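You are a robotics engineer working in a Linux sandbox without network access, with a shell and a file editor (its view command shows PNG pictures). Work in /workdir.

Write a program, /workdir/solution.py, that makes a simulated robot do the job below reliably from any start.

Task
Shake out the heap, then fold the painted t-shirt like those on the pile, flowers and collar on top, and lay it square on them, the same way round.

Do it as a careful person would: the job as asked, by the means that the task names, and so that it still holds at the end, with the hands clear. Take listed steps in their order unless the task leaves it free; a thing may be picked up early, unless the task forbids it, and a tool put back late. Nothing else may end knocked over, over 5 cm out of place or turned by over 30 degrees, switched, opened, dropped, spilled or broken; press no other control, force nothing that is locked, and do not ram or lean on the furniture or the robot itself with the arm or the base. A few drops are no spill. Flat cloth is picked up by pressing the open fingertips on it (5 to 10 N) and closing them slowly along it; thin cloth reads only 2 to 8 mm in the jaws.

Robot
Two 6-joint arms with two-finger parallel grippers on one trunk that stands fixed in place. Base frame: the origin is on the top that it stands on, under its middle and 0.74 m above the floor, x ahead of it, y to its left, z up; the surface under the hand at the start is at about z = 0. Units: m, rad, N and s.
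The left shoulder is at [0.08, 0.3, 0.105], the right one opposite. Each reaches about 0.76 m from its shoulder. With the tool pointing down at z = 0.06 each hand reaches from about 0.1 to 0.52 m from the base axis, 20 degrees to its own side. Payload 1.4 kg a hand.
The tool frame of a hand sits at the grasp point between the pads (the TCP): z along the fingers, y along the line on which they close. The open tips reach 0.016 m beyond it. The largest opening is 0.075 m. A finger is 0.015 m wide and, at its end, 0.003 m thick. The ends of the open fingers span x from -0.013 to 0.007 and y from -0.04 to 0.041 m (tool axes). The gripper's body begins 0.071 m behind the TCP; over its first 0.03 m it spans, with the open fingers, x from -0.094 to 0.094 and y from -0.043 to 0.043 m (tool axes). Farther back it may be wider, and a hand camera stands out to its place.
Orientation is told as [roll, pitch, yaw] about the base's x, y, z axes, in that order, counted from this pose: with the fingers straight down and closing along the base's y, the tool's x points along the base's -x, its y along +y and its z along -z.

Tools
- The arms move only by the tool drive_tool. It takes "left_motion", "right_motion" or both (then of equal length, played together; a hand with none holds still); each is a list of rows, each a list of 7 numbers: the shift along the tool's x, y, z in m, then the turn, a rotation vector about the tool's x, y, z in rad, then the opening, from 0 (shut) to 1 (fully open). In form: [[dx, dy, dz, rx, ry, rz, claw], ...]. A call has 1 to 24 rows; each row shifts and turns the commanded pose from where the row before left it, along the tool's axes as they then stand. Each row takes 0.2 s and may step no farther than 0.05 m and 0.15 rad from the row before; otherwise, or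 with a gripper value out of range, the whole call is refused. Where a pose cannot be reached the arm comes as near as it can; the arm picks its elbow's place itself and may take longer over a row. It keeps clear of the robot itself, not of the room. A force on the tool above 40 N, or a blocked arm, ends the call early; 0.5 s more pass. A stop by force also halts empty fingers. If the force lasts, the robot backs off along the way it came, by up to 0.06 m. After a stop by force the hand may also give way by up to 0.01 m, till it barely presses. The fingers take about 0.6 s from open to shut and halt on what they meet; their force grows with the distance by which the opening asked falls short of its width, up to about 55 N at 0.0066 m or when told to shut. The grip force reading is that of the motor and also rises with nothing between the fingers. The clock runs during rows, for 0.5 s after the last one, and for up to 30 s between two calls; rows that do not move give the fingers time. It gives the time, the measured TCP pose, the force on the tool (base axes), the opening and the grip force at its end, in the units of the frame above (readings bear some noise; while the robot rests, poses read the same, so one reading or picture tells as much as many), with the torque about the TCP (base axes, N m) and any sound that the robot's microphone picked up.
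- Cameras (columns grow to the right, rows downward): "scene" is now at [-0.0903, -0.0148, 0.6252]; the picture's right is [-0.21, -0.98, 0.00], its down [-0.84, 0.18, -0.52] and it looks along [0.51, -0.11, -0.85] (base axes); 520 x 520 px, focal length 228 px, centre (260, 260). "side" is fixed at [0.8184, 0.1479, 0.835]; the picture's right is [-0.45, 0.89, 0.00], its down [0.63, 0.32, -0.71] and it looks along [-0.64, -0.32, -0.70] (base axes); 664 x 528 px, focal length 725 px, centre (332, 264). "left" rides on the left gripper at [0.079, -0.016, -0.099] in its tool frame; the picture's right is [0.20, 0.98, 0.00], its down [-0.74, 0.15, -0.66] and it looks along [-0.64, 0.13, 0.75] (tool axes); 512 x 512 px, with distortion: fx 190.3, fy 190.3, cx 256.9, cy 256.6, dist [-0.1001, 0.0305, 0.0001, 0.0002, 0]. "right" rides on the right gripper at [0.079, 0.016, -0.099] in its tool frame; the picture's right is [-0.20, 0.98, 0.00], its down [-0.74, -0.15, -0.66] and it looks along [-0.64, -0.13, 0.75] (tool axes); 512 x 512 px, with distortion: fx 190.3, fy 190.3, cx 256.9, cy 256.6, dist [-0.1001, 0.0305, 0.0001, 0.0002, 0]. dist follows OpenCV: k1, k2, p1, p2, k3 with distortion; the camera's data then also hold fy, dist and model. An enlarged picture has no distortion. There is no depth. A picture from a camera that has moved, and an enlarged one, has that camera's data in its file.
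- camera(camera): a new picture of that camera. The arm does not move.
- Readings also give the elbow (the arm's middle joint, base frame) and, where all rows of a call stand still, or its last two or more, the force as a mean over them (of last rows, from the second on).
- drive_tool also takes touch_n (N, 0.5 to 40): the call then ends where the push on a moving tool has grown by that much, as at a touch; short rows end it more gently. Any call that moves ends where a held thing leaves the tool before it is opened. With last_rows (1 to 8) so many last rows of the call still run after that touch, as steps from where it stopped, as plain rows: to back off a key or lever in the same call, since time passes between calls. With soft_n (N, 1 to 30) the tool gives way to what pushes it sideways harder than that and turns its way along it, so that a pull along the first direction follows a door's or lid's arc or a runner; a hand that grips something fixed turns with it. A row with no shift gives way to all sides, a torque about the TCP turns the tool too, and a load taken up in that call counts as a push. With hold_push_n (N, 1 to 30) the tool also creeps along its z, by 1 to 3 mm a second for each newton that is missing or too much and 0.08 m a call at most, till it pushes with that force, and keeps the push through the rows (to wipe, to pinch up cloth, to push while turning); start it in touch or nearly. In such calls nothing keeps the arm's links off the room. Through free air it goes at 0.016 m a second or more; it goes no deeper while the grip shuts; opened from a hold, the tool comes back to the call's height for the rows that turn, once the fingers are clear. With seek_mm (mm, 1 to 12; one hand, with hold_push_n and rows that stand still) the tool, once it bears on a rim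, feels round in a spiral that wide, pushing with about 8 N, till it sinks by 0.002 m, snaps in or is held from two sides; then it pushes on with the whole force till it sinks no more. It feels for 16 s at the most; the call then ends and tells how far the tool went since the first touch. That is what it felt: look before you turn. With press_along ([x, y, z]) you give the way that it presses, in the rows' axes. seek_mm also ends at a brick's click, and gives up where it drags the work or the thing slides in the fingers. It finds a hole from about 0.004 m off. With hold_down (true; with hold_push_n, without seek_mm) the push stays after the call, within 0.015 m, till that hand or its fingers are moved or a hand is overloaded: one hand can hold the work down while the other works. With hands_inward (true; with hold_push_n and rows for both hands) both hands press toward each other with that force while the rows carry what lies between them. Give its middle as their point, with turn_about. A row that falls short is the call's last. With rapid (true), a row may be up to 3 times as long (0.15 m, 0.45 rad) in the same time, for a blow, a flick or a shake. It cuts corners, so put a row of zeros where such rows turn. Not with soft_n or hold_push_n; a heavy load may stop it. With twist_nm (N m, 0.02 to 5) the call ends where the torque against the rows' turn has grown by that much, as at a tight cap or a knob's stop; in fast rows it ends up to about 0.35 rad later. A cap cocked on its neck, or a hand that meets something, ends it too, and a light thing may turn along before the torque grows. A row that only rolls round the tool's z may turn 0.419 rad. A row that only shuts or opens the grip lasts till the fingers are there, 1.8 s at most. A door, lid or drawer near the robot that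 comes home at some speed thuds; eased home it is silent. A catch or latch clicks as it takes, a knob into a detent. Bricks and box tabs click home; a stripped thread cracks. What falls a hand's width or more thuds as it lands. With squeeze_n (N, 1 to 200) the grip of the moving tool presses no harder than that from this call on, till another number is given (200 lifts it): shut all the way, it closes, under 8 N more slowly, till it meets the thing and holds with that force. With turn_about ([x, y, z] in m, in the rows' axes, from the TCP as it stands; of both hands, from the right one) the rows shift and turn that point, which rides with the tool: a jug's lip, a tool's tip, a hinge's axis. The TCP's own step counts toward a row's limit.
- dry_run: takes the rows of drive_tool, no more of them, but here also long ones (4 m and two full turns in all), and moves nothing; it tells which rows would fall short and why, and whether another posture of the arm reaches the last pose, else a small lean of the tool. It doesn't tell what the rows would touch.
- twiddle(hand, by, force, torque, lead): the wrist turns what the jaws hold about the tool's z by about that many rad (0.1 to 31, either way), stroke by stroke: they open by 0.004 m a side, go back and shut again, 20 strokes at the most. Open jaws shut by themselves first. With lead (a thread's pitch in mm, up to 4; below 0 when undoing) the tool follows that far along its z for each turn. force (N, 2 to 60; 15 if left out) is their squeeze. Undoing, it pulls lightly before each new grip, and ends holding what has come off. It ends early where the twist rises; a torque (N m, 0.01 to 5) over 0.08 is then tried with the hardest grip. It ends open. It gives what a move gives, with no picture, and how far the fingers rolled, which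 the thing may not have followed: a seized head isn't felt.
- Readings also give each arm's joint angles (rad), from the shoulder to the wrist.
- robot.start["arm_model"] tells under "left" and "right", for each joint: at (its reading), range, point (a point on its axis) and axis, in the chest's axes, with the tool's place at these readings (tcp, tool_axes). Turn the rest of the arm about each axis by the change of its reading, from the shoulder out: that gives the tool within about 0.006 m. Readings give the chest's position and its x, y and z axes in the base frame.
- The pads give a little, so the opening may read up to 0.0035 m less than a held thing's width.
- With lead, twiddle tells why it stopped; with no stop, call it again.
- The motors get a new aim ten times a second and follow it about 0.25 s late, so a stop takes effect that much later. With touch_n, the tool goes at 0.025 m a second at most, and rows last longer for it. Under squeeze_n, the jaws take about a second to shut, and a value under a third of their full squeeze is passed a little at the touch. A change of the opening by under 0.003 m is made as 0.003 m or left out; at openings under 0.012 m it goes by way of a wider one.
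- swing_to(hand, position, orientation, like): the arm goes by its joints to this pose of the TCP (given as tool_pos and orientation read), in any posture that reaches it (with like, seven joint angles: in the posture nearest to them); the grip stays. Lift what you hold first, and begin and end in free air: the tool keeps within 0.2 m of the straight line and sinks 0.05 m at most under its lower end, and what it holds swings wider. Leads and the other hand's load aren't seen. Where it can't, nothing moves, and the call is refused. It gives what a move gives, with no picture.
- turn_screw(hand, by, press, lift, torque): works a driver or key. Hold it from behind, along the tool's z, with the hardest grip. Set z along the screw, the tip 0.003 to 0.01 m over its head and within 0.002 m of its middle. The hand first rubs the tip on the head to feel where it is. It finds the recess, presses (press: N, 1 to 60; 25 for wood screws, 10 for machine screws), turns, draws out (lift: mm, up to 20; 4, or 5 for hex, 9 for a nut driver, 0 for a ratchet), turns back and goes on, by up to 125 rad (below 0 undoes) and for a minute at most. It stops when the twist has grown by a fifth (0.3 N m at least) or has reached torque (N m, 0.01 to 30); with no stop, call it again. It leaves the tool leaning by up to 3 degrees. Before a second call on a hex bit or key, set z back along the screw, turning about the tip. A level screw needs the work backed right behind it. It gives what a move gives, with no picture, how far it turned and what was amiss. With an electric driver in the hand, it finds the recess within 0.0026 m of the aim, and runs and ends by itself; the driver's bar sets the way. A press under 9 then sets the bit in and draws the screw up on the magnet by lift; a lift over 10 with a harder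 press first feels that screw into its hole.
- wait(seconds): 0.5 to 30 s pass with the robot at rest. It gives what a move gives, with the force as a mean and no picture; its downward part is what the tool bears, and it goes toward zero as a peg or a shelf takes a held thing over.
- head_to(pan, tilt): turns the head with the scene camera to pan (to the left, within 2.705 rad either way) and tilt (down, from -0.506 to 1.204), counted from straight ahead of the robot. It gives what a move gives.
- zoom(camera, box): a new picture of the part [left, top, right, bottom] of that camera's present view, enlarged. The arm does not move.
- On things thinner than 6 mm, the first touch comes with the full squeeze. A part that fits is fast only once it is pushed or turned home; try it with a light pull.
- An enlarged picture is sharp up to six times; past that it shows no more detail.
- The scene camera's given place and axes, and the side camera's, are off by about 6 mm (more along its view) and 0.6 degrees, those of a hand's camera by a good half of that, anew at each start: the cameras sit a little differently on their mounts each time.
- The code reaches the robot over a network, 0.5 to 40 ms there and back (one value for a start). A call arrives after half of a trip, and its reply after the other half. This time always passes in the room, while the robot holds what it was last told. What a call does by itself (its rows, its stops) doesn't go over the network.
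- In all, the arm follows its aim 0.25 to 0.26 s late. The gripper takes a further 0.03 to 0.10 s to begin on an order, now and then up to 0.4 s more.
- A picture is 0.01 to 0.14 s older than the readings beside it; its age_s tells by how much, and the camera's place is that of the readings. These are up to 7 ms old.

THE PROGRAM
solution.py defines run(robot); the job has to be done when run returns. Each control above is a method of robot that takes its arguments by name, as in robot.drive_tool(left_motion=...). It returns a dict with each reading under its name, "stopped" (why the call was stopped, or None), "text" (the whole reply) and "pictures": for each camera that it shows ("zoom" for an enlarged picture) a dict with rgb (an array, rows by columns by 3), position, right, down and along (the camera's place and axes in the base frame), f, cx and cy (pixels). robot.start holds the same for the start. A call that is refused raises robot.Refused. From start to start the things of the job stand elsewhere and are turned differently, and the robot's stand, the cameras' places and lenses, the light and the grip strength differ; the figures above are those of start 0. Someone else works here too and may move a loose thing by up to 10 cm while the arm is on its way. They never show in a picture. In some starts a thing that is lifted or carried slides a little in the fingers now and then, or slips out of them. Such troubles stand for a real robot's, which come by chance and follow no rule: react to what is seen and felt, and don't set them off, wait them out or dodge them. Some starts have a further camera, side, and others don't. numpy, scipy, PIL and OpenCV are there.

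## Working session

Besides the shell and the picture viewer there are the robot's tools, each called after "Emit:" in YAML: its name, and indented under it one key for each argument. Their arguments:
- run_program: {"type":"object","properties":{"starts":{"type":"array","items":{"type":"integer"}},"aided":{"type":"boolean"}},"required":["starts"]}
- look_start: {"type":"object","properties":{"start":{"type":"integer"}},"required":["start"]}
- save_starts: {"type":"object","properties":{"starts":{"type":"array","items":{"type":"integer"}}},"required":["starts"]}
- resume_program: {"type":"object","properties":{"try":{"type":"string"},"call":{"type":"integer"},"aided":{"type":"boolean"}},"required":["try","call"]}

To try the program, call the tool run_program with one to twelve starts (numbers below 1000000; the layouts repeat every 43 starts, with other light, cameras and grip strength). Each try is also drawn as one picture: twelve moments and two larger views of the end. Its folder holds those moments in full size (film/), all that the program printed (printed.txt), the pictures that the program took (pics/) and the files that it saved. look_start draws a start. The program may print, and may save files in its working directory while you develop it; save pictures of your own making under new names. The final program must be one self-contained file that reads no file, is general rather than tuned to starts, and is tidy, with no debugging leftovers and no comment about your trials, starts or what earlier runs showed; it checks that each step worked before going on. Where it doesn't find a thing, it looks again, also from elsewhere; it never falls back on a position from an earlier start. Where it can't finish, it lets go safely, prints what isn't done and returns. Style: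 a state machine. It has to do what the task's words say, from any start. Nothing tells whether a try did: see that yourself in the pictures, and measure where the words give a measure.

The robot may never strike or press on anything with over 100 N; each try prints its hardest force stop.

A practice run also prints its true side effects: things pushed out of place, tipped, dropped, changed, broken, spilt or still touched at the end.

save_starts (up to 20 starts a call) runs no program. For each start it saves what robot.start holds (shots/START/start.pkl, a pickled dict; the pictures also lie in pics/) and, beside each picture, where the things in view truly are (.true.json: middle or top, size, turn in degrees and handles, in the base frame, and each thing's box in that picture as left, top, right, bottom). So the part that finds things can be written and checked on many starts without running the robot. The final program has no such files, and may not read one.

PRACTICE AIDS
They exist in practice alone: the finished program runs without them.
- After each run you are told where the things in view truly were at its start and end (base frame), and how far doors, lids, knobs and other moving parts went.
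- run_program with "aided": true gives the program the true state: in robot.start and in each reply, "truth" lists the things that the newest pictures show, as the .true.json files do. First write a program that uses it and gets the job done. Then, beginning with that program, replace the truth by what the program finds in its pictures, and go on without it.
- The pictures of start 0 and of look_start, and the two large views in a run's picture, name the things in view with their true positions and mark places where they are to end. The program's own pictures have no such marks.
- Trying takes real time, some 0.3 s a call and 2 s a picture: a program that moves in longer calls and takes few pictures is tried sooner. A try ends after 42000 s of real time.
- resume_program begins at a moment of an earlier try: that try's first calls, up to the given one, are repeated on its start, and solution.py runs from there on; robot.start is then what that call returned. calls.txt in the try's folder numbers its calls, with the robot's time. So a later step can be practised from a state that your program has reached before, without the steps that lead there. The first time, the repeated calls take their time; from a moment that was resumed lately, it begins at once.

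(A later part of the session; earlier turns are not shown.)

```bash
cd /workdir/dev && cat p3.py
```

```text
# ------------------------------------------------------------------ motion

def leg(step=0.048, rows=1, curved=False, **goals):
    """A stretch of way, straight or curved round the arm's foot.

    Each hand's goal is (point, axes, jaw), with None for no change.
    """
    return step, rows, curved, goals


def through(goals, step=0.035):
    return [leg(step, **each) for each in goals]


class Arms:
    """Both arms, commanded by where their fingertips are to be."""

    def __init__(self, robot, eye):
        self.robot, self.room = robot, eye.room
        self.reply = robot.start
        self.error = {hand: np.zeros(9) for hand in HANDS}
        self.sent = {hand: self.reading(hand) for hand in HANDS}
        self.wish = {hand: self.sent[hand][1] for hand in HANDS}
        self.jaw = {hand: OPENING for hand in HANDS}
        self.rests = {}

    def find_rest(self, hand, eye, cloth):
        """A pose in which the arm hides the least of the table, and none of these points, from the scene camera."""
        swing, radius, z = np.mgrid[-1.3:0.65:0.1, 0.22:0.58:0.04, 0.1:0.17:0.06].reshape(3, -1)
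        points = at(BASE[hand] + radius[:, None] * heading(-SIDE[hand] * swing), z)
        axes = tool_axes(hand, points, np.outer(2 * z + 3 * (radius - 0.38).clip(0), [1, 0, 0]))
        balls = forward(hand, inverse(hand, points, axes))[2]
        table = at(np.mgrid[0.1:0.72:0.04, -0.4:0.45:0.04].reshape(2, -1).T, 0)
        table = table[self.room.inside(table) > 0]
        hidden = [(eye.uncovered(table, each, BALLS) < 0.02).mean() + 2 * (eye.uncovered(cloth, each, BALLS) < 0.04).mean() for each in balls]
        costs = (hidden + 10 * self.room.fault(hand, points, axes) + 2 * (0.035 - self.room.clearance(balls)).clip(0)
                 + 0.03 * norm(points - self.sent[hand][0]))
        self.rests[hand] = points[costs.argmin()], axes[costs.argmin()]

    def reading(self, hand):
        roll, pitch, yaw = self.reply[hand + "_orientation"]
        axes = turn(2, yaw) @ turn(1, pitch) @ turn(0, roll) @ DOWN
        return np.array(self.reply[hand + "_tool_pos"]) + axes @ TIP, axes

    @staticmethod
    def corrected(hand, pose, error):
        """The true pose behind a reading, given offsets of the joints and a shift."""
        tip, axes, _ = forward(hand, inverse(hand, *pose) + error[:6])
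        return tip + error[6:], axes

    def uncorrected(self, hand, point, axes):
        error = self.error[hand]
        return forward(hand, inverse(hand, point - error[6:], axes) - error[:6])[:2]

    def pose(self, hand):
        return self.corrected(hand, self.reading(hand), self.error[hand])

    def aim(self, hand):
        return self.corrected(hand, self.sent[hand], self.error[hand])

    def balls(self, hand):
        return forward(hand, inverse(hand, *self.pose(hand)))[2]

    def width(self, hand):
        return self.reply[hand + "_grip_width"]

    def trace(self, legs):
        """Each hand's way in small steps of point, attitude and jaw; its last wish for axes; where the legs end."""
        ways = {}
        for hand in HANDS:
            point, axes = self.aim(hand)
            ways[hand] = [np.r_[point, attitude(hand, point, axes), self.jaw[hand]]]
        wishes, marks = dict(self.wish), [0]
        for _, _, curved, goals in legs:
            ends = {hand: way[-1].copy() for hand, way in ways.items()}
            for hand, (point, wish, jaw) in goals.items():
                end = ends[hand]
                end[:3], end[6] = end[:3] if point is None else point, end[6] if jaw is None else jaw
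                if point is not None or wish is not None:
                    wishes[hand] = wishes[hand] if wish is None else wish
                    angles = attitude(hand, end[:3], wishes[hand])
                    if wish is None:
                        angles[2] = end[5] + wrap(angles[2] - end[5])
                    end[3:6] = self.room.lean(hand, end[:3], angles)[0]
            count = 1 + int(max(max(norm((ends[hand] - way[-1])[:3]) / 0.02, norm((ends[hand] - way[-1])[3:6]) / 0.12)
                                for hand, way in ways.items()))
            for hand, way in ways.items():
                steps = np.linspace(way[-1], ends[hand], count + 1)
                if curved:
                    outward = steps[[0, -1], :2] - BASE[hand]
                    swing, radius = np.linspace(*np.c_[bearing(outward), norm(outward)], count + 1).T
                    steps[:, :2] = BASE[hand] + radius[:, None] * heading(swing)
                way.extend(steps[1:])
            marks.append(marks[-1] + count)
        return {hand: np.array(way) for hand, way in ways.items()}, wishes, marks

    def plan(self, legs, unchecked=0):
        """The poses of each moving hand row by row, the last wishes for axes, and the worst fault on the way."""
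        ways, wishes, marks = self.trace(legs)
        moving = [hand for hand in HANDS if any(hand in each[-1] for each in legs)]
        for hand in moving:
            ways[hand][:, 3:6] = self.room.lean_along(hand, ways[hand][:, :3], ways[hand][:, 3:6])
        poses = {hand: (way[:, :3], tool_axes(hand, way[:, :3], way[:, 3:6])) for hand, way in ways.items()}
        faults = [self.room.fault(hand, *poses[hand]) for hand in moving] + [crowding(poses["left"], poses["right"])]
        shifts = np.max([norm(np.diff(points, axis=0)) for points, _ in poses.values()], 0)
        turns = np.max([Rotation.from_matrix(axes[:-1].swapaxes(1, 2) @ axes[1:]).magnitude() for _, axes in poses.values()], 0)
        grace = (1.3 - np.r_[0, np.cumsum(shifts)] / 0.2).clip(0, 1)
        fault = max((each - each[0] * grace)[marks[unchecked]:].max() for each in faults)
        stations, careful = [], 0.6 * ndimage.minimum_filter1d(apart(poses["left"], poses["right"]), 7)[1:].clip(0.04)
        for (step, count, _, _), first, last in zip(legs, marks, marks[1:]):
            steps = np.minimum(step, careful + 2 * (careful - 0.04).clip(0))
            times = np.maximum(np.maximum(shifts / steps, turns / np.where(steps > 0.05, 0.3, 0.14))[first:last], 1e-6)
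            times = np.r_[0, np.cumsum(times)]
            count = max(count, int(np.ceil(times[-1] - 0.03)))
            stations += list(np.interp(np.linspace(0, times[-1], count + 1)[1:], times, np.arange(first, last + 1)))
        rows = {hand: np.array([np.interp(stations, np.arange(len(column)), column) for column in ways[hand].T]).T for hand in moving}
        return ({hand: [(row[:3], tool_axes(hand, row[:3], row[3:6]), row[6]) for row in rows[hand]] for hand in moving},
                wishes, fault)

    def rows(self, ways, most_shift, most_turn):
        """Relative rows for drive_tool; a step that is too long is cut up."""
        rows = {hand: [] for hand in ways}
        last = {hand: (self.sent[hand][0] - self.sent[hand][1] @ TIP, self.sent[hand][1]) for hand in ways}
        for poses in zip(*ways.values()):
            goals = {hand: (point - axes @ TIP, axes, jaw) for hand, (point, axes, jaw) in zip(ways, poses)}
            parts = int(max(max(norm(goals[hand][0] - last[hand][0]) / most_shift,
                                norm(rotvec(last[hand][1], goals[hand][1])) / most_turn) for hand in ways)) + 1
            for hand, (point, axes, jaw) in goals.items():
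                shift, spin = (point - last[hand][0]) / parts, rotvec(last[hand][1], axes) / parts
                frame = last[hand][1]
                for _ in range(parts):
                    rows[hand].append([float(v) for v in (*(frame.T @ shift), *spin, np.clip(jaw / OPENING, 0, 1))])
                    frame = frame @ Rotation.from_rotvec(spin).as_matrix()
                last[hand] = point, axes
        return rows

    def move(self, *legs):
        self.move_best([legs])

    def press(self, *legs):
        """Play legs whose goals lie beyond what the hands touch."""
        self.play(*self.plan(legs)[:2], False)

    def move_best(self, routes):
        legs, ways, wishes = self.choose(routes)
        self.play(ways, wishes, any(each[0] > 0.05 for each in legs))

    def choose(self, routes):
        """The first clear one of the routes, else the best if it is nearly clear, with its plan."""
        plans = []
        for legs in routes:
            plans.append((legs, *self.plan(legs)))
            if plans[-1][3] < 0.004:
                break
        *best, fault = min(plans, key=lambda plan: plan[3])
        if fault > 0.014:
            raise Setback("the arms have no clear way")
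        return best

    def move_true(self, legs):
        """Play legs with the hands' lag made up for, if there is room for that."""
        self.move_best([self.made_up(legs), legs])

    def play(self, ways, wishes, rapid):
        ways = {hand: [(*self.uncorrected(hand, point, axes), jaw) for point, axes, jaw in way]
                for hand, way in ways.items()}
        rows = self.rows(ways, *((0.149, 0.449) if rapid else (0.0499, 0.149)))
        self.wish = wishes
        options = {"rapid": True} if rapid else {}
        for first in range(0, max(map(len, rows.values())), 24):
            part = {hand + "_motion": rows[hand][first:first + 24] for hand in rows}
            self.reply = self.robot.drive_tool(**part, **options)
            stopped = self.reply["stopped"]
            trouble = stopped or ("hand out of reach" in self.reply["text"] and "a hand fell short")
            if trouble:
                for hand in ways:
                    self.jaw[hand] = part[hand + "_motion"][-1][6] * OPENING
                    self.settle(hand, not stopped)
                raise Setback(trouble)
        for hand, way in ways.items():
            self.sent[hand], self.jaw[hand] = way[-1][:2], way[-1][2]

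    def settle(self, hand, anew):
        """Take the measured pose for the commanded one, as it is after a stop or else once it is sent anew."""
        self.sent[hand] = self.reading(hand)
        if anew:
            with suppress(self.robot.Refused):
                self.reply = self.robot.swing_to(hand=hand, position=self.reply[hand + "_tool_pos"], like=self.reply[hand + "_joint angles"],
                                                 orientation=self.reply[hand + "_orientation"])

    @staticmethod
    def pressing(hand, point, axes, force):
        """The pose to send a hand to, so that its soft joints press straight down at a point with a force."""
        q = inverse(hand, point, axes)
        levers = (forward(hand, q[..., None, :] + 0.01 * np.eye(6))[0] - forward(hand, q[..., None, :])[0])[..., 2] / 0.01
        tip, axes, _ = forward(hand, q - force * levers / STIFFNESS)
        return tip - 0.004 * UP, axes

    def pinch_options(self, hand, point, closing, slack, rough=False):
        """The best axes for level fingertips that close near a direction, and their costs."""
        yaw, tilt = np.radians(np.mgrid[-180:180:20, -39:40:13] if rough else np.mgrid[-180:180:10, -48:49:6]).reshape(2, -1)
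        point, closing = point[..., None, :], closing[..., None, :]
        axes = turn(2, bearing(closing) - np.pi / 2 + yaw) @ turn(1, tilt) @ DOWN
        faults = self.room.fault(hand, point, axes) * (1 + rough)
        if not rough:
            faults += self.room.fault(hand, *self.pressing(hand, point, axes, 8.0)) + self.room.fault(hand, point + 0.055 * UP, axes)
        roll = attitude(hand, point, axes)[..., 2]
        costs = 1000 * faults + (np.sin(yaw) / slack) ** 4 + 2 * tilt ** 2 + 12 * tilt ** 4 + 0.1 * roll ** 2 + 100 * (np.abs(roll) > 1.85)
        best = np.argsort(costs)[..., :12 if rough else 90]
        return np.take_along_axis(axes, best[..., None, None], -3), np.take_along_axis(costs, best, -1)

    def attitudes(self, ways, wishes):
        """Goals that take both hands on from their first poses, turned as nearly as room allows to the wished axes; their cost."""
        grid = np.mgrid[-0.6:1.81:0.15, -0.9:0.91:0.3, -1.8:1.81:0.45].reshape(3, -1).T
        stages = []
        for i in range(len(ways["left"])):
            options, edge = [], unit(ways["left"][i] - ways["right"][i])
            for hand in HANDS:
                point, wish = ways[hand][i], wishes[hand][i]
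                angles = np.vstack([attitude(hand, point, wish), grid])
                axes = tool_axes(hand, point, angles)
                balls = forward(hand, inverse(hand, point, axes))[2]
                costs = 300 * self.room.fault(hand, point, axes) + 2 * (1 - axes @ (edge @ wish) @ edge) + 0.7 * (1 - axes[:, :, 2] @ wish[:, 2])
                best = np.argsort(costs)[:150] if stages else [0]
                options.append((angles[best], costs[best], balls[best, 4:]))
            angles, costs, balls = zip(*options)
            gaps = cdist(balls[0].reshape(-1, 3), balls[1].reshape(-1, 3)).reshape(balls[0].shape[:2] * 2) - BALLS[4:, None, None] - BALLS[4:]
            total = costs[0][:, None] + costs[1] + 400 * (0.03 - gaps.min((1, 3))).clip(0)
            changes = [cdist(now, before, "sqeuclidean") for now, before in zip(angles, stages[-1][0] if stages else angles)]
            if stages:
                total += (((stages[-1][1] + changes[0][..., None]).min(1))[:, None] + changes[1]).min(2)
            stages.append((angles, total, changes))
        chosen, ahead = [], 0
        for angles, total, changes in reversed(stages):
            picks = np.unravel_index((total + ahead).argmin(), total.shape)
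            ahead = changes[0][picks[0]][:, None] + changes[1][picks[1]]
            chosen.insert(0, [each[pick] for each, pick in zip(angles, picks)])
        return self.polished(ways, wishes, np.array(chosen))

    def polished(self, ways, wishes, rough):
        """Goals with rough attitudes bettered, so that the arms keep clear between the marks too; their cost."""
        marks = np.arange(len(rough))
        blend = (1 - np.abs(np.arange(0.25, marks[-1] + 0.1, 0.25)[:, None] - marks)).clip(0)
        edges = ways["left"] - ways["right"]
        edges = (edges / norm(edges)[:, None])[..., None]

        def misfits(free):
            angles = np.concatenate([np.broadcast_to(rough[:1], (len(free), 1, 2, 3)), free.reshape(len(free), -1, 2, 3)], 1)
            parts, poses = [np.diff(angles, axis=1), 10 * (np.abs(angles[..., 1:]) - [1.25, 1.88]).clip(0)], []
            for i, hand in enumerate(HANDS):
                points = blend @ ways[hand]
                poses.append((points, tool_axes(hand, points, blend @ angles[:, :, i])))
                astray = tool_axes(hand, ways[hand], angles[:, :, i]) - wishes[hand]
                parts += [150 * self.room.fault(hand, *poses[-1]), astray @ wishes[hand].swapaxes(1, 2) @ edges, 0.6 * astray[..., 2]]
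            parts.append(200 * (0.03 - apart(*poses)).clip(0))
            return np.hstack([part.reshape(len(free), -1) for part in parts])

        def slopes(free):
            values = misfits(free + 0.01 * np.eye(len(free) + 1, len(free), -1))
            return (values[1:] - values[0]).T / 0.01

        fit = least_squares(lambda free: misfits(free[None])[0], rough[1:].ravel() + 0.003, slopes, max_nfev=25, ftol=1e-3)
        return [{hand: (ways[hand][i], tool_axes(hand, ways[hand][i], angles), None) for hand, angles in zip(HANDS, pair)}
                for i, pair in enumerate(fit.x.reshape(-1, 2, 3), 1)], 2 * fit.cost

    def made_up(self, legs):
        """The legs with their goals shifted by as much as the hands now trail and sag."""
        lags = {hand: np.clip(self.aim(hand)[0] - self.pose(hand)[0], -0.012, [0.012, 0.012, 0.03]) for hand in HANDS}
        return [(*pace, {hand: (point + lags[hand], *rest) for hand, (point, *rest) in goals.items()}) for *pace, goals in legs]

    def detour(self, goals):
        """Legs by which the hands get round each other and the room, found by growing random trees from both ends."""
        poses = [{hand: self.aim(hand) for hand in HANDS}, {hand: goals.get(hand, self.aim(hand))[:2] for hand in HANDS}]
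        ends = np.array([[np.r_[point, self.room.lean(hand, point, attitude(hand, point, axes))[0]]
                          for hand, (point, axes) in each.items()] for each in poses])
        scale, moving = np.array([1.0, 1.0, 1.0, 0.2, 0.2, 0.12]), np.array([[hand in goals] for hand in HANDS])

        def faults(states):
            pair = [(each[:, :3], tool_axes(hand, each[:, :3], each[:, 3:])) for hand, each in zip(HANDS, states.swapaxes(0, 1))]
            floor = (ends[:, None, :, 2] + 0.4 * (norm(states[..., :2] - ends[:, None, :, :2]) - 0.03).clip(0)).min(0).clip(None, 0.07)
            return sum(map(self.room.fault, HANDS, *zip(*pair))) + crowding(*pair) + (floor - states[..., 2]).clip(0).sum(-1)

        def advance(here, there):
            states = np.linspace(here, there, 2 + int(norm((there - here) * scale).max() / 0.015))
            grace = (1.3 - norm((states - ends[:, None]) * scale).max(-1) / 0.15).clip(0, 1)
            good = np.argmax(np.r_[faults(states) > 0.002 + end_faults @ grace, True])
            return states[good - 1 if good == len(states) else max(good - 2, 0)]

        def grow(tree, target):
            path = min(tree, key=lambda path: np.square((path[-1] - target) * scale).sum())
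            tree.append([*path, advance(path[-1], target)])
            return tree[-1][-1]

        end_faults, trees, dice = faults(ends), [[[end]] for end in ends], np.random.default_rng(0)
        for count in range(500):
            target = ends[0] + dice.uniform(-0.3, 1.3, (2, 1)).clip(0, 1) * (ends[1] - ends[0])
            target += moving * dice.uniform(0, 0.14, (2, 1)) * dice.normal(size=(2, 6)) / scale
            reached = grow(trees[count % 2], target)
            if np.allclose(grow(trees[1 - count % 2], reached), reached):
                path = trees[0][-1] + trees[1][-1][-2::-1]
                while len(path) > 1:
                    path = next((path[i:] for i in range(len(path) - 1, 1, -1) if np.allclose(advance(path[0], path[i]), path[i])), path[1:])
                    yield leg(0.06, **{hand: (state[:3], tool_axes(hand, state[:3], state[3:]), goals[hand][2])
                                       for hand, state in zip(HANDS, path[0]) if hand in goals})
                return
        raise Setback("the arms have no clear way")

    def travel(self, **goals):
        """Go through free air to goals, coming from above where there is room for that."""
        def routes():
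            lifts = {hand: (at(self.aim(hand)[0], 0.09), None, None) for hand in goals if self.aim(hand)[0][2] < 0.07}
            overs = {hand: (at(point, max(0.09, point[2])), *rest) for hand, (point, *rest) in goals.items()}
            downs = {hand: goal for hand, goal in goals.items() if goal[0][2] < 0.09}
            yield [each for each in (leg(0.07, **lifts), leg(0.08, curved=True, **overs), leg(0.03, **downs)) if each[-1]]
            yield list(self.detour(goals))

        self.move_best(routes())

    def park(self, *hands):
        """Take hands out of the scene camera's view of the table."""
        goals = {hand: (*self.rests[hand], None) for hand in hands or HANDS if norm(self.aim(hand)[0] - self.rests[hand][0]) > 0.04}
        if goals:
            self.travel(**goals)


def calibrate(arms, eye):
    """Show the fingertips over free spots of the table, touch them, and fit the arms' and the camera's errors."""
    grid, room = eye.GRID, eye.room
    sights, touches = [], []
    for hand in HANDS:
        options = []
        for xy in np.mgrid[0.16:0.6:0.035, -0.3:0.31:0.035].reshape(2, -1).T:
            point = at(xy, 0.04)
            angles, fault = room.lean(hand, point, np.zeros(3))
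            if fault > 0 or abs(angles[0]) > 0.5 or room.inside(xy) < 0.05:
                continue
            axes = tool_axes(hand, point, angles + np.outer([-0.9, -0.45, 0, 0.45, 0.9], UP))
            poses = {hand: (point, axes), OTHER[hand]: arms.aim(OTHER[hand])}
            faults = room.fault(hand, point, axes) + room.fault(hand, at(xy, 0), axes) + crowding(poses["left"], poses["right"])
            margins = [min(eye.uncovered(point, balls[:-2], BALLS[:-2] + 0.012), eye.uncovered(point, arms.balls(OTHER[hand]), BALLS))
                       for balls in forward(hand, inverse(hand, point, axes))[2]] - 100 * faults
            if margins.max() > 0.02:
                options.append((point, axes[margins.argmax()]))
        tried, wanted = [], len(sights) + 6
        while len(sights) < wanted and len(tried) < 9:
            free = -grid.depth(eye.view().cloth)
            options = [(point, axes) for point, axes in options if grid.sample(free, point) > 0.05]
            if not options:
                break
            apart = [min([norm(point - t) for t in tried], default=-norm(point - [0.3, 0, 0])) for point, _ in options]
            point, axes = options.pop(int(np.argmax(apart)))
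            tried.append(point)
            try:
                arms.travel(**{hand: (point, axes, 0.0)})
                pose = arms.reading(hand)
                picture = eye.close_up([pose[0] + 0.07 * at(heading(k * np.pi / 2), 0) for k in range(4)])
                pixel = find_fingertip(picture, pose[0], pose[1][:, 2])
                if pixel is not None:
                    sights.append((hand, pose, picture, pixel))
                arms.press(leg(0.008, **{hand: (*arms.pressing(hand, at(point, -0.004), axes, 4.0), None)}))
                touches.append((hand, arms.reading(hand)))
            except Setback:
                continue
        arms.park(hand)
    fit_errors(arms, eye, sights, touches)
    return sights, touches


def fit_errors(arms, eye, sights, touches):
    spread = np.array([0.01] * 3 + [0.006] * 3 + ([0.015, 0.015, 0.02, 0.04, 0.04, 0.03] + [0.003] * 3) * 2)

    def misfit(x):
        errors = dict(zip(HANDS, x[6:].reshape(2, 9)))
        gaps = [Arms.corrected(hand, pose, errors[hand])[0][2] for hand, pose in touches]
        for hand, pose, picture, pixel in sights:
            point, _ = Arms.corrected(hand, pose, errors[hand])
            gaps += list((project(picture, point, x[:6]) - pixel) * norm(point - picture["position"]) / picture["f"])
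        return np.array(gaps) / 0.002

    def soft(x):
        gaps = misfit(x * spread)
        return np.r_[gaps / (1 + (gaps / 2.5) ** 2) ** 0.35, x]

    x = least_squares(soft, np.zeros(24), max_nfev=12).x * spread
    eye.error = x[:6]
    arms.error = dict(zip(HANDS, x[6:].reshape(2, 9)))
    return misfit(x) * 2
```

```bash
cd /workdir/dev && cat p1.py; cat e3.py e5.py mk.sh sm.sh t53.py
```

```text
"""Shake out a t-shirt, fold it like those on the pile and lay it on them."""
from collections import namedtuple
from contextlib import suppress

import cv2
import numpy as np
from scipy import ndimage
from scipy.optimize import least_squares
from scipy.spatial.distance import cdist
from scipy.spatial.transform import Rotation

HANDS = ("left", "right")
OTHER = {"left": "right", "right": "left"}
SIDE = {"left": 1.0, "right": -1.0}
UP = np.array([0.0, 0.0, 1.0])


class Setback(Exception):
    """A step did not work; the state machine looks again and decides anew."""


# ---------------------------------------------------------------- geometry

def unit(v):
    return np.asarray(v, float) / max(np.linalg.norm(v), 1e-9)


def norm(v):
    return np.linalg.norm(v, axis=-1)


def across(v):
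    return np.stack([-v[..., 1], v[..., 0]], -1)


def heading(angle):
    return np.stack([np.cos(angle), np.sin(angle)], -1)


def bearing(v):
    return np.arctan2(v[..., 1], v[..., 0])


def spun(v, angle):
    return v * np.cos(angle)[..., None] + across(v) * np.sin(angle)[..., None]


def wrap(angle):
    return (angle + np.pi) % (2 * np.pi) - np.pi


def at(xy, z):
    xy = np.asarray(xy, float)
    return np.stack(np.broadcast_arrays(xy[..., 0], xy[..., 1], z), -1)


def turn(axis, angle):
    """Rotation matrices about the x (0), y (1) or z (2) axis."""
    angle = np.asarray(angle, float)
    i, j = (axis + 1) % 3, (axis + 2) % 3
    m = np.zeros(angle.shape + (3, 3))
    m[..., axis, axis] = 1
    m[..., i, i] = m[..., j, j] = np.cos(angle)
    m[..., j, i] = np.sin(angle)
    m[..., i, j] = -np.sin(angle)
    return m


def rotvec(start, end):
    return Rotation.from_matrix(start.T @ end).as_rotvec()


# -------------------------------------------------------------- kinematics
# Poses are those of the point between the fingertips.

DOWN = np.diag([-1.0, 1.0, -1.0])
BASE = {"left": np.array([0.06, 0.3]), "right": np.array([0.06, -0.3])}
SHOULDER = (0.02, 0.105)
UPPER_ARM, FOREARM, FOREARM_BEND, WRIST = 0.264, 0.2522, 0.2402, 0.074
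TIP = np.array([0.002, 0.0, 0.016])
WRIST_TO_TIP = np.array([0.044, 0.0, 0.1663]) + TIP
JOINT_LOW = np.array([-2.5, -1.536, 0.5, -1.536, -1.536, -2.059])
JOINT_HIGH = np.array([2.5, 2.059, 3.054, 1.536, 1.536, 2.059])
STIFFNESS = np.array([80.0, 80.0, 80.0, 10.0, 10.0, 10.0])
OPENING = 0.075


def inverse(hand, point, axes):
    """Joint angles for one pose or a stack of them; a straight elbow if too far."""
    wrist = point - axes @ WRIST_TO_TIP
    dx, dy = wrist[..., 0] - BASE[hand][0], wrist[..., 1] - BASE[hand][1]
    swing = np.arctan2(dy, dx)
    m = turn(2, -swing) @ axes
    pitch = (np.arctan2(m[..., 0, 2], m[..., 2, 2]) + 1.2) % (2 * np.pi) - 1.2
    out = np.hypot(dx, dy) - SHOULDER[0] - WRIST * np.sin(pitch)
    up = wrist[..., 2] - SHOULDER[1] - WRIST * np.cos(pitch)
    bend = np.arccos(np.clip((out ** 2 + up ** 2 - UPPER_ARM ** 2 - FOREARM ** 2)
                             / (2 * UPPER_ARM * FOREARM), -1, 1))
    shoulder = np.arctan2(out, up) - np.arctan2(FOREARM * np.sin(bend), UPPER_ARM + FOREARM * np.cos(bend))
    elbow = bend + FOREARM_BEND
    return np.stack([swing, shoulder, elbow, pitch - shoulder - elbow,
                     -np.arcsin(np.clip(m[..., 1, 2], -1, 1)),
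                     np.arctan2(m[..., 1, 0], m[..., 1, 1])], -1)


# Balls wrap each arm from foot to wrist and then the hand: motor, plate, camera stalk, camera, fingers and tips.
HAND = np.array([(-0.046, 0.0, -0.135, 0.036), *[(x, y, -0.092, 0.028) for x in (-0.075, -0.018) for y in (-0.025, 0.025)],
                 (0.035, -0.011, -0.128, 0.016), (0.085, -0.017, -0.125, 0.019), (-0.017, 0.0, -0.056, 0.037), (0.0, 0.0, -0.006, 0.012)])
BALLS = np.r_[0.095, 0.046, 0.035, 0.065, 0.05, 0.05, 0.04, 0.05, 0.038, 0.04, HAND[:, 3]]
# The camera's pole and the plates that the arms stand on.
TRUNK = np.array([(0.0, 0.0, 0.02, 0.085), (-0.01, 0.0, 0.08, 0.065), (-0.025, 0.0, 0.16, 0.055), (-0.04, 0.0, 0.24, 0.04),
                  (-0.055, 0.0, 0.32, 0.035), (0.065, 0.225, 0.0, 0.07), (0.065, -0.225, 0.0, 0.07)])


def forward(hand, q):
    """Fingertip point, tool axes and the middles of the balls that wrap the arm from foot to tip."""
    swing = q[..., 0]

    def link(length, angle):
        return length * np.stack([np.sin(angle) * np.cos(swing), np.sin(angle) * np.sin(swing), np.cos(angle)], -1)

    fore = q[..., 1] + q[..., 2]
    pitch = fore + q[..., 3]
    axes = turn(2, swing) @ turn(1, pitch) @ turn(0, q[..., 4]) @ turn(2, q[..., 5])
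    shoulder = at(BASE[hand], SHOULDER[1]) + link(SHOULDER[0], np.pi / 2 + 0 * swing)
    elbow = shoulder + link(UPPER_ARM, q[..., 1])
    hump = elbow + link(0.04, fore - np.pi / 2)
    end = elbow + link(FOREARM, fore - FOREARM_BEND)
    wrist = end + link(WRIST, pitch)
    tip = wrist + axes @ WRIST_TO_TIP
    balls = [at(BASE[hand], 0.02) + 0 * tip, shoulder, (2 * shoulder + elbow) / 3, (shoulder + 2 * elbow) / 3,
             hump, (2 * hump + end) / 3, (hump + 2 * end) / 3, end, wrist, wrist + link(0.06, pitch - np.pi / 2)]
    return tip, axes, np.concatenate([np.stack(balls, -2), tip[..., None, :] + HAND[:, :3] * [1, SIDE[hand], 1] @ axes.swapaxes(-1, -2)], -2)


def gap(these, their_radii, those, radii):
    """The least gap between two sets of balls."""
    squares = (these ** 2).sum(-1)[..., None] + (those ** 2).sum(-1)[..., None, :] - 2 * these @ those.swapaxes(-1, -2)
    return (np.sqrt(np.abs(squares)) - (their_radii[:, None] + radii)).min((-1, -2))


def apart(left, right):
    """The least gap between the two arms in these poses."""
    balls = [forward(hand, inverse(hand, *pose))[2] for hand, pose in zip(HANDS, (left, right))]
    return gap(balls[0], BALLS, balls[1], BALLS)


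def crowding(left, right):
    """Zero where the two arms keep well clear of each other, else a measure of how near they come."""
    return 1.5 * (0.026 - apart(left, right)).clip(0)


class Room:
    """The table top as four edges, and the walls that stand along some of them."""
    SHELF_DEPTH, SHELF_HEIGHT = 0.115, 0.435

    def __init__(self, normals, offsets, walled):
        self.normals, self.offsets, self.walled = normals, offsets, walled
        self.hemmed_in = {hand: self.from_walls(BASE[hand]) < 0.25 for hand in HANDS}
        self.pile = None

    def from_walls(self, xy):
        return (self.offsets - xy @ self.normals.T)[..., self.walled].min(-1, initial=1.0)

    def inside(self, xy):
        """How far points lie inside the table's edges."""
        return (self.offsets - np.asarray(xy)[..., :2] @ self.normals.T).min(-1)

    def clearance(self, balls):
        """The least gap between the arm and a wall, or a shelf that the wall may carry."""
        apart = self.offsets[self.walled] - balls[..., 4:, :2] @ self.normals[self.walled].T
        beside, below = apart - self.SHELF_DEPTH, self.SHELF_HEIGHT - balls[..., 4:, 2:]
        shelf = np.where((beside > 0) & (below > 0), np.hypot(beside, below), np.maximum(beside, below))
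        return (np.minimum(apart - 0.02, shelf) - BALLS[4:, None]).min((-1, -2), initial=1.0)

    def fault(self, hand, point, axes):
        """Zero where the arm can take a pose in safety, else a measure of what is amiss."""
        q = inverse(hand, point, axes)
        tip, _, balls = forward(hand, q)
        limits = np.maximum(JOINT_LOW + 0.05 - q, q - JOINT_HIGH + 0.05).clip(0).sum(-1)
        limits += self.hemmed_in[hand] * (-q[..., 1]).clip(0)
        low = (BALLS[4:-1] - 0.005 + np.minimum(point[..., 2:], 0) - balls[..., 4:-1, 2]).clip(0).max(-1)
        if self.pile:
            low += (BALLS[7:-2] - self.pile.clearance(balls[..., 7:-2, :])).clip(0).max(-1)
        own = np.minimum(gap(balls[..., 7:, :], BALLS[7:], balls[..., :4, :], BALLS[:4]) - 0.02,
                         gap(balls[..., 4:, :], BALLS[4:], TRUNK[:, :3], TRUNK[:, 3]) - 0.005)
        outward = point[..., :2] - BASE[hand]
        folded = (0.07 - ((balls[..., 8, :2] - BASE[hand]) * outward).sum(-1) / (norm(outward) + 1e-6)).clip(0)
        return (folded + 0.3 * limits + (norm(tip - point) - 1e-4).clip(0) + low
                + 2 * (0.02 - self.clearance(balls)).clip(0) + (-own).clip(0) + (0.13 - norm(outward)).clip(0))

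    def lean(self, hand, point, angles):
        """The attitude leant in or out as little as lets the arm reach the point, and the fault left."""
        angles = np.clip(angles, [-1.2, -1.3, -1.9], [2.2, 1.3, 1.9])
        if self.fault(hand, point, tool_axes(hand, point, angles)) == 0:
            return angles, 0.0
        options = np.tile(angles, (90, 1))
        options[:, 0] = np.linspace(-0.8, 2.0, 90)
        faults = self.fault(hand, point, tool_axes(hand, point, options))
        best = np.argmin(faults * 200 + np.abs(options[:, 0] - angles[0]))
        return options[best], faults[best]

    def lean_along(self, hand, points, angles):
        """The attitudes along a way, leant smoothly in or out where reach and walls demand it."""
        if self.fault(hand, points, tool_axes(hand, points, angles))[1:].max() < 1e-3:
            return angles
        leans = np.arange(-20, 21) * 0.04
        options = angles[:, None] + leans[:, None] * [1, 0, 0]
        costs = 200 * self.fault(hand, points[:, None], tool_axes(hand, points[:, None], options)) + np.abs(leans)
        costs[0, leans != 0] = np.inf
        costs[-1] *= 20
        change = np.abs(leans[:, None] - leans)
        change = np.where(change < 0.13, 10 * change ** 2, np.inf)
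        for i in range(1, len(costs)):
            costs[i] += (costs[i - 1] + change).min(1)
        picks = [costs[-1].argmin()]
        for row in costs[-2::-1]:
            picks.append((row + change[picks[-1]]).argmin())
        return options[np.arange(len(points)), picks[::-1]]


def tool_axes(hand, point, angles):
    """Tool axes from an attitude: outward tilt, sideways tilt and roll in the arm's own plane."""
    angles = np.asarray(angles, float)
    return (turn(2, bearing(np.asarray(point)[..., :2] - BASE[hand])) @ turn(1, np.pi - angles[..., 0])
            @ turn(0, angles[..., 1]) @ turn(2, angles[..., 2]))


def attitude(hand, point, axes):
    m = turn(2, -bearing(np.asarray(point)[..., :2] - BASE[hand])) @ axes
    return np.stack([np.arctan2(m[..., 0, 2], -m[..., 2, 2]), -np.arcsin(np.clip(m[..., 1, 2], -1, 1)),
                     np.arctan2(m[..., 1, 0], m[..., 1, 1])], -1)


class Reach:
    """A table of how hard it is for each hand to bring its fingertips to a point."""
    LOW, STEP, SHAPE = np.array([-0.06, -0.57, 0.0]), np.array([0.025, 0.025, 0.06]), (33, 47, 12)

    def __init__(self, room):
        points = self.LOW + self.STEP * np.moveaxis(np.indices(self.SHAPE), 0, -1)
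        self.costs = {}
        for hand in HANDS:
            costs = np.full(self.SHAPE, 10.0)
            for tilt in np.arange(-0.64, 1.9, 0.08):
                axes = tool_axes(hand, points, [tilt, 0, 0])
                awkward = 1.5 * (abs(tilt) - 0.3 - 4 * points[..., 2]).clip(0)
                hopeful = (costs > awkward) & (inverse(hand, points, axes)[..., 3] < JOINT_HIGH[3])
                faults = room.fault(hand, points[hopeful], axes[hopeful])
                costs[hopeful] = np.minimum(costs[hopeful], awkward[hopeful] + 100 * faults)
            self.costs[hand] = costs

    def cost(self, hand, points):
        cells = np.moveaxis((points - self.LOW) / self.STEP, -1, 0)
        return ndimage.map_coordinates(self.costs[hand], cells.reshape(3, -1), order=1, cval=10).reshape(cells.shape[1:])
def _mark(im,g,lie):
    P=lambda c:np.round(g.cell(c)[...,::-1]).astype(np.int32)
    for p in P(lie.placed(lie.fit,lie.RIM)): cv2.circle(im,tuple(p.tolist()),1,(255,255,0),-1)
def _plain(o,skip): return {k:v for k,v in vars(o).items() if k not in skip}
class Dev(Job):
    def __init__(s,robot):
        s.robot=robot;super().__init__(robot);s.state='start'
    @classmethod
    def resumed(cls,robot,run,pkl):
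        c=pickle.load(open(f'/workdir/runs/{run}/cal.pkl','rb'));d=pickle.load(open(f'/workdir/runs/{run}/{pkl}.pkl','rb'));pickle.dump(c,open('cal.pkl','wb'))
        def init(e,robot):
            e.robot=robot;e.error,e.table_blue,e.whole=c['err'],c['tb'],c['whole'];r=c['room'];e.room=Room(r['normals'],r['offsets'],r['walled'])
            if not c.get('v2'): e.error=(e.error.reshape(2,3)@camera_axes(e.whole)).ravel()
        Eye.__init__=init
        if 'arms' in d: robot.start=dict(d['arms']['reply'])
        s=cls(robot);robot.n=d['n'];s.arms.error=c['aerr'];s.pile=Pile.__new__(Pile);vars(s.pile).update(d['pile']);s.pile.eye=s.eye;s.room.pile=s.pile;s.pile.covered=False
        if 'arms' in d: vars(s.arms).update(d['arms']);vars(s).update(d['job'])
        else:
            for h in HANDS: s.arms.rests[h]=s.arms.pose(h);s.arms.jaw[h]=0.04
        if 'gauge' in c: s.gauge=Gauge.__new__(Gauge);vars(s.gauge).update(c['gauge'],eye=s.eye,pile=s.pile)
        return s
    def regauge(s):
        if not s.gauge:
            s.gauge=Gauge(s.eye,s.pile);c=pickle.load(open('cal.pkl','rb'));c['gauge']=_plain(s.gauge,['eye','pile']);pickle.dump(c,open('cal.pkl','wb'))
    def relief(s,pts,yellow):
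        G=Grid((-0.16,0.16),(-0.16,0.16),0.002);o=np.argsort(pts[:,2]);k=np.round(G.cell(pts[o])).astype(int).clip(0,G.shape[0]-1)
        h=np.zeros(G.shape);h[k[:,0],k[:,1]]=pts[o,2];h=np.where(h>0,h,cv2.dilate(h,np.ones((3,3))))
        im=cv2.applyColorMap(((h-0.02)/0.09*255).clip(0,255).astype('u1'),cv2.COLORMAP_TURBO)[...,::-1]*(h>0)[...,None]
        y=k[yellow[o]];im[y[:,0],y[:,1]]=255;im=cv2.resize(im,None,fx=3,fy=3,interpolation=0)
        Q=lambda c:np.round(3*G.cell((np.array(c)[...,:2]-s.pile.middle)@s.pile.axes)[...,::-1]+1).astype('i4');t=s.robot.shirt()
        if t:
            T=sorted([x for x in s.robot.truth if x['name'].startswith('folded')],key=lambda x:-x['centre'][2])[0]
            cv2.polylines(im,[Q(np.array(T['centre'][:2])+spun(np.array([[1,1],[1,-1],[-1,-1],[-1,1]])*[.0945,.1145],np.radians(np.array(T['yaw']))))],True,(255,255,255),1)
            for q in t['corners']+[t['neck']]: cv2.circle(im,Q(q).tolist(),4,(255,0,255),-1)
            for q in t['own_corners']: cv2.circle(im,Q(q).tolist(),4,(0,0,0),1)
        keep('relief',im);pickle.dump((pts,yellow,s.robot.truth,_plain(s.pile,['eye'])),open(f'k{_count[0]:03d}_relief.pkl','wb'))
    def look(s):
        g=super().look();t=s.robot.shirt()
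        im=g.view.rgb.copy();P=lambda c:tuple(s.grid.cell(c)[::-1].astype(int).tolist())
        for c,d,_ in g.corners: cv2.circle(im,P(c),7,(255,0,255),1)
        cv2.drawContours(im,cv2.findContours(s.pile.mask(s.grid).astype('u1'),0,1)[0],-1,(0,255,0),1)
        txt=''
        if s.state=='judge' and s.grid.area(g.mask)>0.05:
            lie=Lie(g);_mark(im,s.grid,lie);txt=f'{lie.misfit*1000:.1f}'
        if t:
            for i,c in enumerate(t['own_corners']+[t['neck']]): cv2.circle(im,P(c),3,[(255,0,0),(255,0,0),(0,255,0),(0,255,0),(255,255,255)][i],-1)
            print('TRUTH',t['own_corners'],t['neck'],t['lies_open'],t['top_z'])
        print('LOOK',s.state,txt,'area',round(s.grid.area(g.mask),3),'pile',s.pile.middle,round(np.degrees(s.pile.angle)))
        im=im[70:440,110:530].copy();cv2.putText(im,f's{START} {txt}',(290,16),0,0.55,(200,0,0),2)
        s.save(im,g.view.picture)
        return g
    def save(s,im,pic):
        keep(s.state,im,dict(pic=pic,truth=s.robot.truth,pile=_plain(s.pile,['eye']),n=s.robot.n,
            arms=dict(_plain(s.arms,['robot','room','reach']),reply={k:v for k,v in s.arms.reply.items() if k!='pictures'}),job={k:v for k,v in vars(s).items() if k in('collar','open_side','folds','holds','holding')}))
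    def survey(s):
        out=super().survey();eye,arms=s.eye,s.arms
        pickle.dump(dict(err=eye.error,aerr=arms.error,tb=eye.table_blue,room=_plain(eye.room,['pile']),whole=eye.whole,pile=_plain(s.pile,['eye']),v2=True,gauge=_plain(s.gauge,['eye','pile'])),open('cal.pkl','wb'))
        return out
    def site(s,*a):
        t=time.process_time();o=super().site(*a);print('SITE',list(a[0]),o[0].origin,np.degrees(o[0].angle).round(),round(o[1],2),'cpu',round(time.process_time()-t,2));return o
    def snap(s,name='hang'):
        keep(name,s.robot.camera(camera='scene')['pictures']['scene']['rgb'][:400,60:460])
    def shake(s,*a):
        super().shake(*a)
        if len(s.holding)==2 and SNAP: s.snap()
    def tauten(s,g,*a):
        o=super().tauten(g,*a);print('SPAN',round(o+norm(g['left'][0]-g['right'][0]),3),[attitude(h,*g[h][:2]).round(1).tolist() for h in HANDS],'w',[s.arms.width(h) for h in HANDS]);return o
    def judge(s):
        o=super().judge()
        if s.folds>=2: b=s.box;print('BOX',b.frame.origin,np.degrees(b.frame.angle).round(),np.round([2*b.width,2*b.length,b.fill],3))
        return o
    def hanging(s):
        p=np.mean([s.arms.pose(h)[0] for h in s.holding],0)
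        keep('carry',s.eye.close_up([p+[x,y,z] for x in(-.15,.15) for y in(-.15,.15) for z in(0.03,-0.3)])['rgb'])
    def inspect(s):
        s.arms.park();pic=s.eye.view(s.pile.middle,0.22).picture;t=s.robot.shirt()
        if t:
            P=sorted([x for x in s.robot.truth if x['name'].startswith('folded')],key=lambda x:-x['centre'][2])[0];A=turn(2,np.radians(P['yaw']))[:2,:2]
            o=lambda c:(1000*np.r_[(np.array(c[:2])-P['centre'][:2])@A,c[2]]).round().astype(int).tolist()
            print('FINAL',t);print('OWN corners',[o(c) for c in t['corners']],'neck',o(t['neck']),'hem,cuffs',[o(c) for c in t['own_corners']],'top',t['top_z'],'est',o([*s.pile.middle,0]))
        s.save(pic['rgb'],pic);m=s.gauge.measure();s.relief(*m);s.gauge.measure=lambda:m
        try: o=super().inspect()
        finally: del s.gauge.measure
        v=s.verdict;print('CHECK off',(v.offsets*1000).round(),'bulge',(v.bulges*1000).round(),np.round(list(v.measures.values()),1),'OK' if o is None else 'REDO')
        return o
    def pinch(s,grips,*a,**k):
        print('PINCH',{h:(p[:2],attitude(h,p,R).round(2)) for h,(p,R) in grips.items()});super().pinch(grips,*a,**k)
        if s.state in CAMS: s.cams()
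    def cams(s):
        keep('cams',np.hstack([s.robot.camera(camera=h)['pictures'][h]['rgb'][100:400,160:360] for h in HANDS]))
    def release(s,*h,**k):
        if s.state in CAMS: s.cams()
        super().release(*h,**k)
_plan,_best,_play=Arms.plan,Arms.choose,Arms.play
_faults=[]
def _logged(s,legs,*a):
    out=_plan(s,legs,*a);_faults.append((round(float(out[2]),3),{h:w[-1][0].round(2) for h,w in out[0].items()}))
    return out
def _moved(s,routes,**k):
    _faults.clear()
    try: return _best(s,routes,**k)
    finally:
        if _faults[-1][0]>0.004: print('  faults',[f for f,_ in _faults],_faults[0][1])
def _played(s,ways,*a):
    _play(s,ways,*a);print('  [lag',*[(1000*(s.aim(h)[0]-s.pose(h)[0])).round() for h in ways],'tip',*[s.pose(h)[0] for h in ways],0)
Arms.plan,Arms.choose,Arms.play=_logged,_moved,_played
SNAP=True;CAMS=()
def drive(job,state,steps,until=()):
    import traceback
    for _ in range(steps):
        if state is None or state.__name__ in until: break
        job.state=state.__name__;print('STATE',job.state,'call',job.robot.n,'t',job.robot.clock,'wall',round(time.time()-job.robot.t0))
        try: state=state()
        except Setback as e:
            print('SETBACK',e);job.failed.append(state);state=job.recover if job.failed.count(state)<8 else None
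        except Exception:
            print(traceback.format_exc());break
        if time.time()-job.robot.t0>WALL and job.state=='judge': break
WALL=6000
RUN=int((re.findall(r'(\d+)_start',os.getcwd()) or [0])[-1])
SNAP=False;WALL=3300
class X(Dev):
    def judge(s):
        o=super().judge()
        if s.folds>1 and o!=s.inspect: keep('top',s.eye.view(s.sight.middle,0.24 if s.folds<3 else 0.17).picture['rgb'])
        return o
def run(robot):
    job=X(Spy(robot))
    drive(job,job.survey,50)
#!/bin/bash
cd /workdir/dev; cat p[0-9].py hook.py "$@" > ../solution.py; python3 -m py_compile ../solution.py && echo built
#!/bin/bash
# one line per run
for d in "$@"; do echo "== $(basename $d)"; grep -E '^(STATE|SETBACK|LOOK judge|BOX|OWN|Trace|SPAN|KEEP.*judge|NOT|CHECK)' $d/log.txt | sed -E 's/ call.*//; s/^STATE //; s/LOOK judge ([0-9.]*) area ([0-9.]*).*/[\1]/; s/^SPAN ([0-9.]*).*/sp\1/; s/^KEEP k0*([0-9]*)_judge ([0-9]*)/k\1@\2/' | grep -v '^judge' | tr '\n' ' '; echo; done
"""lay_across sites"""
from t15 import *
import sys,builtins
out=builtins.print
for s in map(int,sys.argv[1:]):
    j,_=world(s);span=0.5;height=0.35
    for h in HANDS: j.arms.sent[h]=(np.array([0.33,0.25*SIDE[h],0.14]),DOWN)
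    ways = {hand: np.linspace([height - 0.02, SIDE[hand] * span / 2, height], [0.0, SIDE[hand] * span / 2, 0.04+0.03*(hand=='left')], 4) for hand in HANDS}
    cloth=at(np.array([(0.02,0.25),(0.02,0.08),(0.02,-0.08),(0.02,-0.25),(0.11,-0.2),(0.21,-0.14),(0.3,-0.125),(0.29,0),(0.26,0.09),(0.19,0.17),(0.11,0.22),(0.16,0.08),(0.16,-0.07)]),0)
    later={'right':np.array([[0,-0.25,0],[-0.02,-0.25,0]]),'left':np.array([[0.28,0,0]])}
    S,c=j.site(ways,cloth,np.arange(-80,81,4),later);w=S.ways(ways)
    out(s,S.origin,np.degrees(S.angle).round(),'cost %.1f'%c,'cloth',j.unfit(S(cloth)).sum().round(1),'ways',*[j.reach.cost(h,w[h]).round(1) for h in HANDS],'later',*[j.reach.cost(h,S(later[h])).round(1) for h in HANDS],'S pile',j.pile.distance(S(later['left'])).round(3),flush=True)
    g=Eye.GRID;im=np.full(g.shape+(3,),90,'u1');im[j.room.inside(g.xy)>0]=220;im[j.room.from_walls(g.xy)<0]=(60,60,160);im[j.pile.distance(g.xy)<0]=(200,120,40)
    P=lambda c:np.round(g.cell(c)[...,::-1]).astype(np.int32)
    cv2.polylines(im,[P(S(cloth[:11]))],True,(200,0,0),2)
    for h in HANDS: cv2.circle(im,tuple(P(BASE[h]).tolist()),30,(0,0,0),-1);cv2.polylines(im,[P(w[h])],False,(0,140,0),1);cv2.circle(im,tuple(P(S(later[h][0])).tolist()),6,(0,0,255),-1)
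    cv2.circle(im,tuple(P(np.zeros(2)).tolist()),25,(0,0,0),-1)
    cv2.putText(im,f'{s} {c:.1f}',(10,30),0,1,(255,255,255),2);cv2.imwrite(f'/tmp/site{s}.png',im)
```

```bash
cd /workdir/dev && grep -h -o "hand out of reach[^.]*\.[0-9]* m[^;]*" ../runs/08*_start*/log.txt | sort | uniq -c | sort -rn | head -20; cat hook.py; ls ../runs/088_start9 ../runs/088_start16
```

```text
      1 hand out of reach, approached as far as the arm can: row 20 (row 20: the arm would meet the other arm; short by 0.014 m and 0.035 rad)']
      1 hand out of reach, approached as far as the arm can: row 19 (row 19: the arm would meet the other arm; short by 0.01 m and 0.017 rad)']
      1 hand out of reach, approached as far as the arm can: row 19 (row 19: the arm would meet the other arm; short by 0.009 m and 0.017 rad)']
      1 hand out of reach, approached as far as the arm can: row 19 (row 19: the arm would meet the other arm; short by 0.007 m and 0.017 rad)']
      1 hand out of reach, approached as far as the arm can: row 17 (row 17: the arm would meet the other arm; short by 0.016 m and 0.035 rad)']
      1 hand out of reach, approached as far as the arm can: row 17 (row 17: the arm would meet the other arm; short by 0.01 m and 0.017 rad)']
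      1 hand out of reach, approached as far as the arm can: row 17 (row 17: the arm would meet the other arm; short by 0.006 m and 0.017 rad)']
      1 hand out of reach, approached as far as the arm can: row 1 (row 1: joint 6 at its end (1 is at the shoulder); short by 0.012 m and 0.07 rad)']


# ================================================================ development hooks
import builtins, os, re, time, pickle
np.set_printoptions(precision=3, suppress=True, linewidth=220)
_log = open('log.txt', 'w', buffering=1)
def print(*a, **k): builtins.print(*a, file=_log, **k)
START = int(re.findall(r'start(\d+)', os.getcwd())[-1])
class Spy:
    def __init__(s, robot):
        s._r = robot; s.start = robot.start; s.Refused = robot.Refused; s.n = 0; s.clock = 0; s.truth = robot.start.get('truth'); s.t0 = time.time()
    def __getattr__(s, name):
        def call(**k):
            t = time.time(); out = getattr(s._r, name)(**k); s.n += 1
            if out.get('truth'): s.truth = out['truth']
            if 'clock' in out:
                extra = [l for l in out['text'].split('\n') if not l.startswith(('left_', 'right_', 'chest', 'clock', 'head', 'stops so')) and 'joints allow' not in l]
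                hs = [h for h in HANDS if h + '_motion' in k]
                print(f'  [{s.n} {name} wall {time.time()-t:.0f} dt {out["clock"]-s.clock:.1f} t {out["clock"]}]', *[f'{h[0].upper()} {out[h+"_tool_pos"]} F{out[h+"_wrist_force"]} w {out[h+"_grip_width"]}' for h in hs], *(['!!', extra] if extra else []))
                s.clock = out['clock']
            return out
        return call
    def shirt(s):
        return next((t for t in s.truth or [] if t['name'].startswith('painted t')), None)
_count = [0]
def keep(name, im, obj=None):
    _count[0] += 1
    f = f'k{_count[0]:03d}_{name}'
    print('KEEP', f, obj['n'] if obj else '')
    cv2.imwrite(f + '.jpg', im[..., ::-1], [cv2.IMWRITE_JPEG_QUALITY, 92])
    if obj: pickle.dump(obj, open(f + '.pkl', 'wb'))
../runs/088_start16:
cal.pkl
calls.txt
film
film.png
k001_judge.jpg
k001_judge.pkl
k002_shake_out.jpg
k002_shake_out.pkl
k003_judge.jpg
k003_judge.pkl
k004_shake_out.jpg
k004_shake_out.pkl
k005_judge.jpg
k005_judge.pkl
k006_shake_out.jpg
k006_shake_out.pkl
k007_judge.jpg
k007_judge.pkl
k008_shake_out.jpg
k008_shake_out.pkl
k009_judge.jpg
k009_judge.pkl
k010_judge.jpg
k010_judge.pkl
k011_judge.jpg
k011_judge.pkl
k012_judge.jpg
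k012_judge.pkl
k013_top.jpg
log.txt
pics
printed.txt
solution.py

../runs/088_start9:
cal.pkl
calls.txt
film
film.png
k001_judge.jpg
k001_judge.pkl
k002_shake_out.jpg
k002_shake_out.pkl
k003_judge.jpg
k003_judge.pkl
k004_judge.jpg
k004_judge.pkl
k005_judge.jpg
k005_judge.pkl
k006_judge.jpg
k006_judge.pkl
k007_top.jpg
k008_judge.jpg
k008_judge.pkl
k009_top.jpg
k010_inspect.jpg
k010_inspect.pkl
k011_relief.jpg
k011_relief.pkl
k012_shake_out.jpg
k012_shake_out.pkl
k013_judge.jpg
k013_judge.pkl
k014_judge.jpg
k014_judge.pkl
k015_judge.jpg
k015_judge.pkl
k016_judge.jpg
k016_judge.pkl
k017_judge.jpg
k017_judge.pkl
k018_judge.jpg
k018_judge.pkl
k019_judge.jpg
k019_judge.pkl
k020_judge.jpg
k020_judge.pkl
log.txt
pics
printed.txt
solution.py
```

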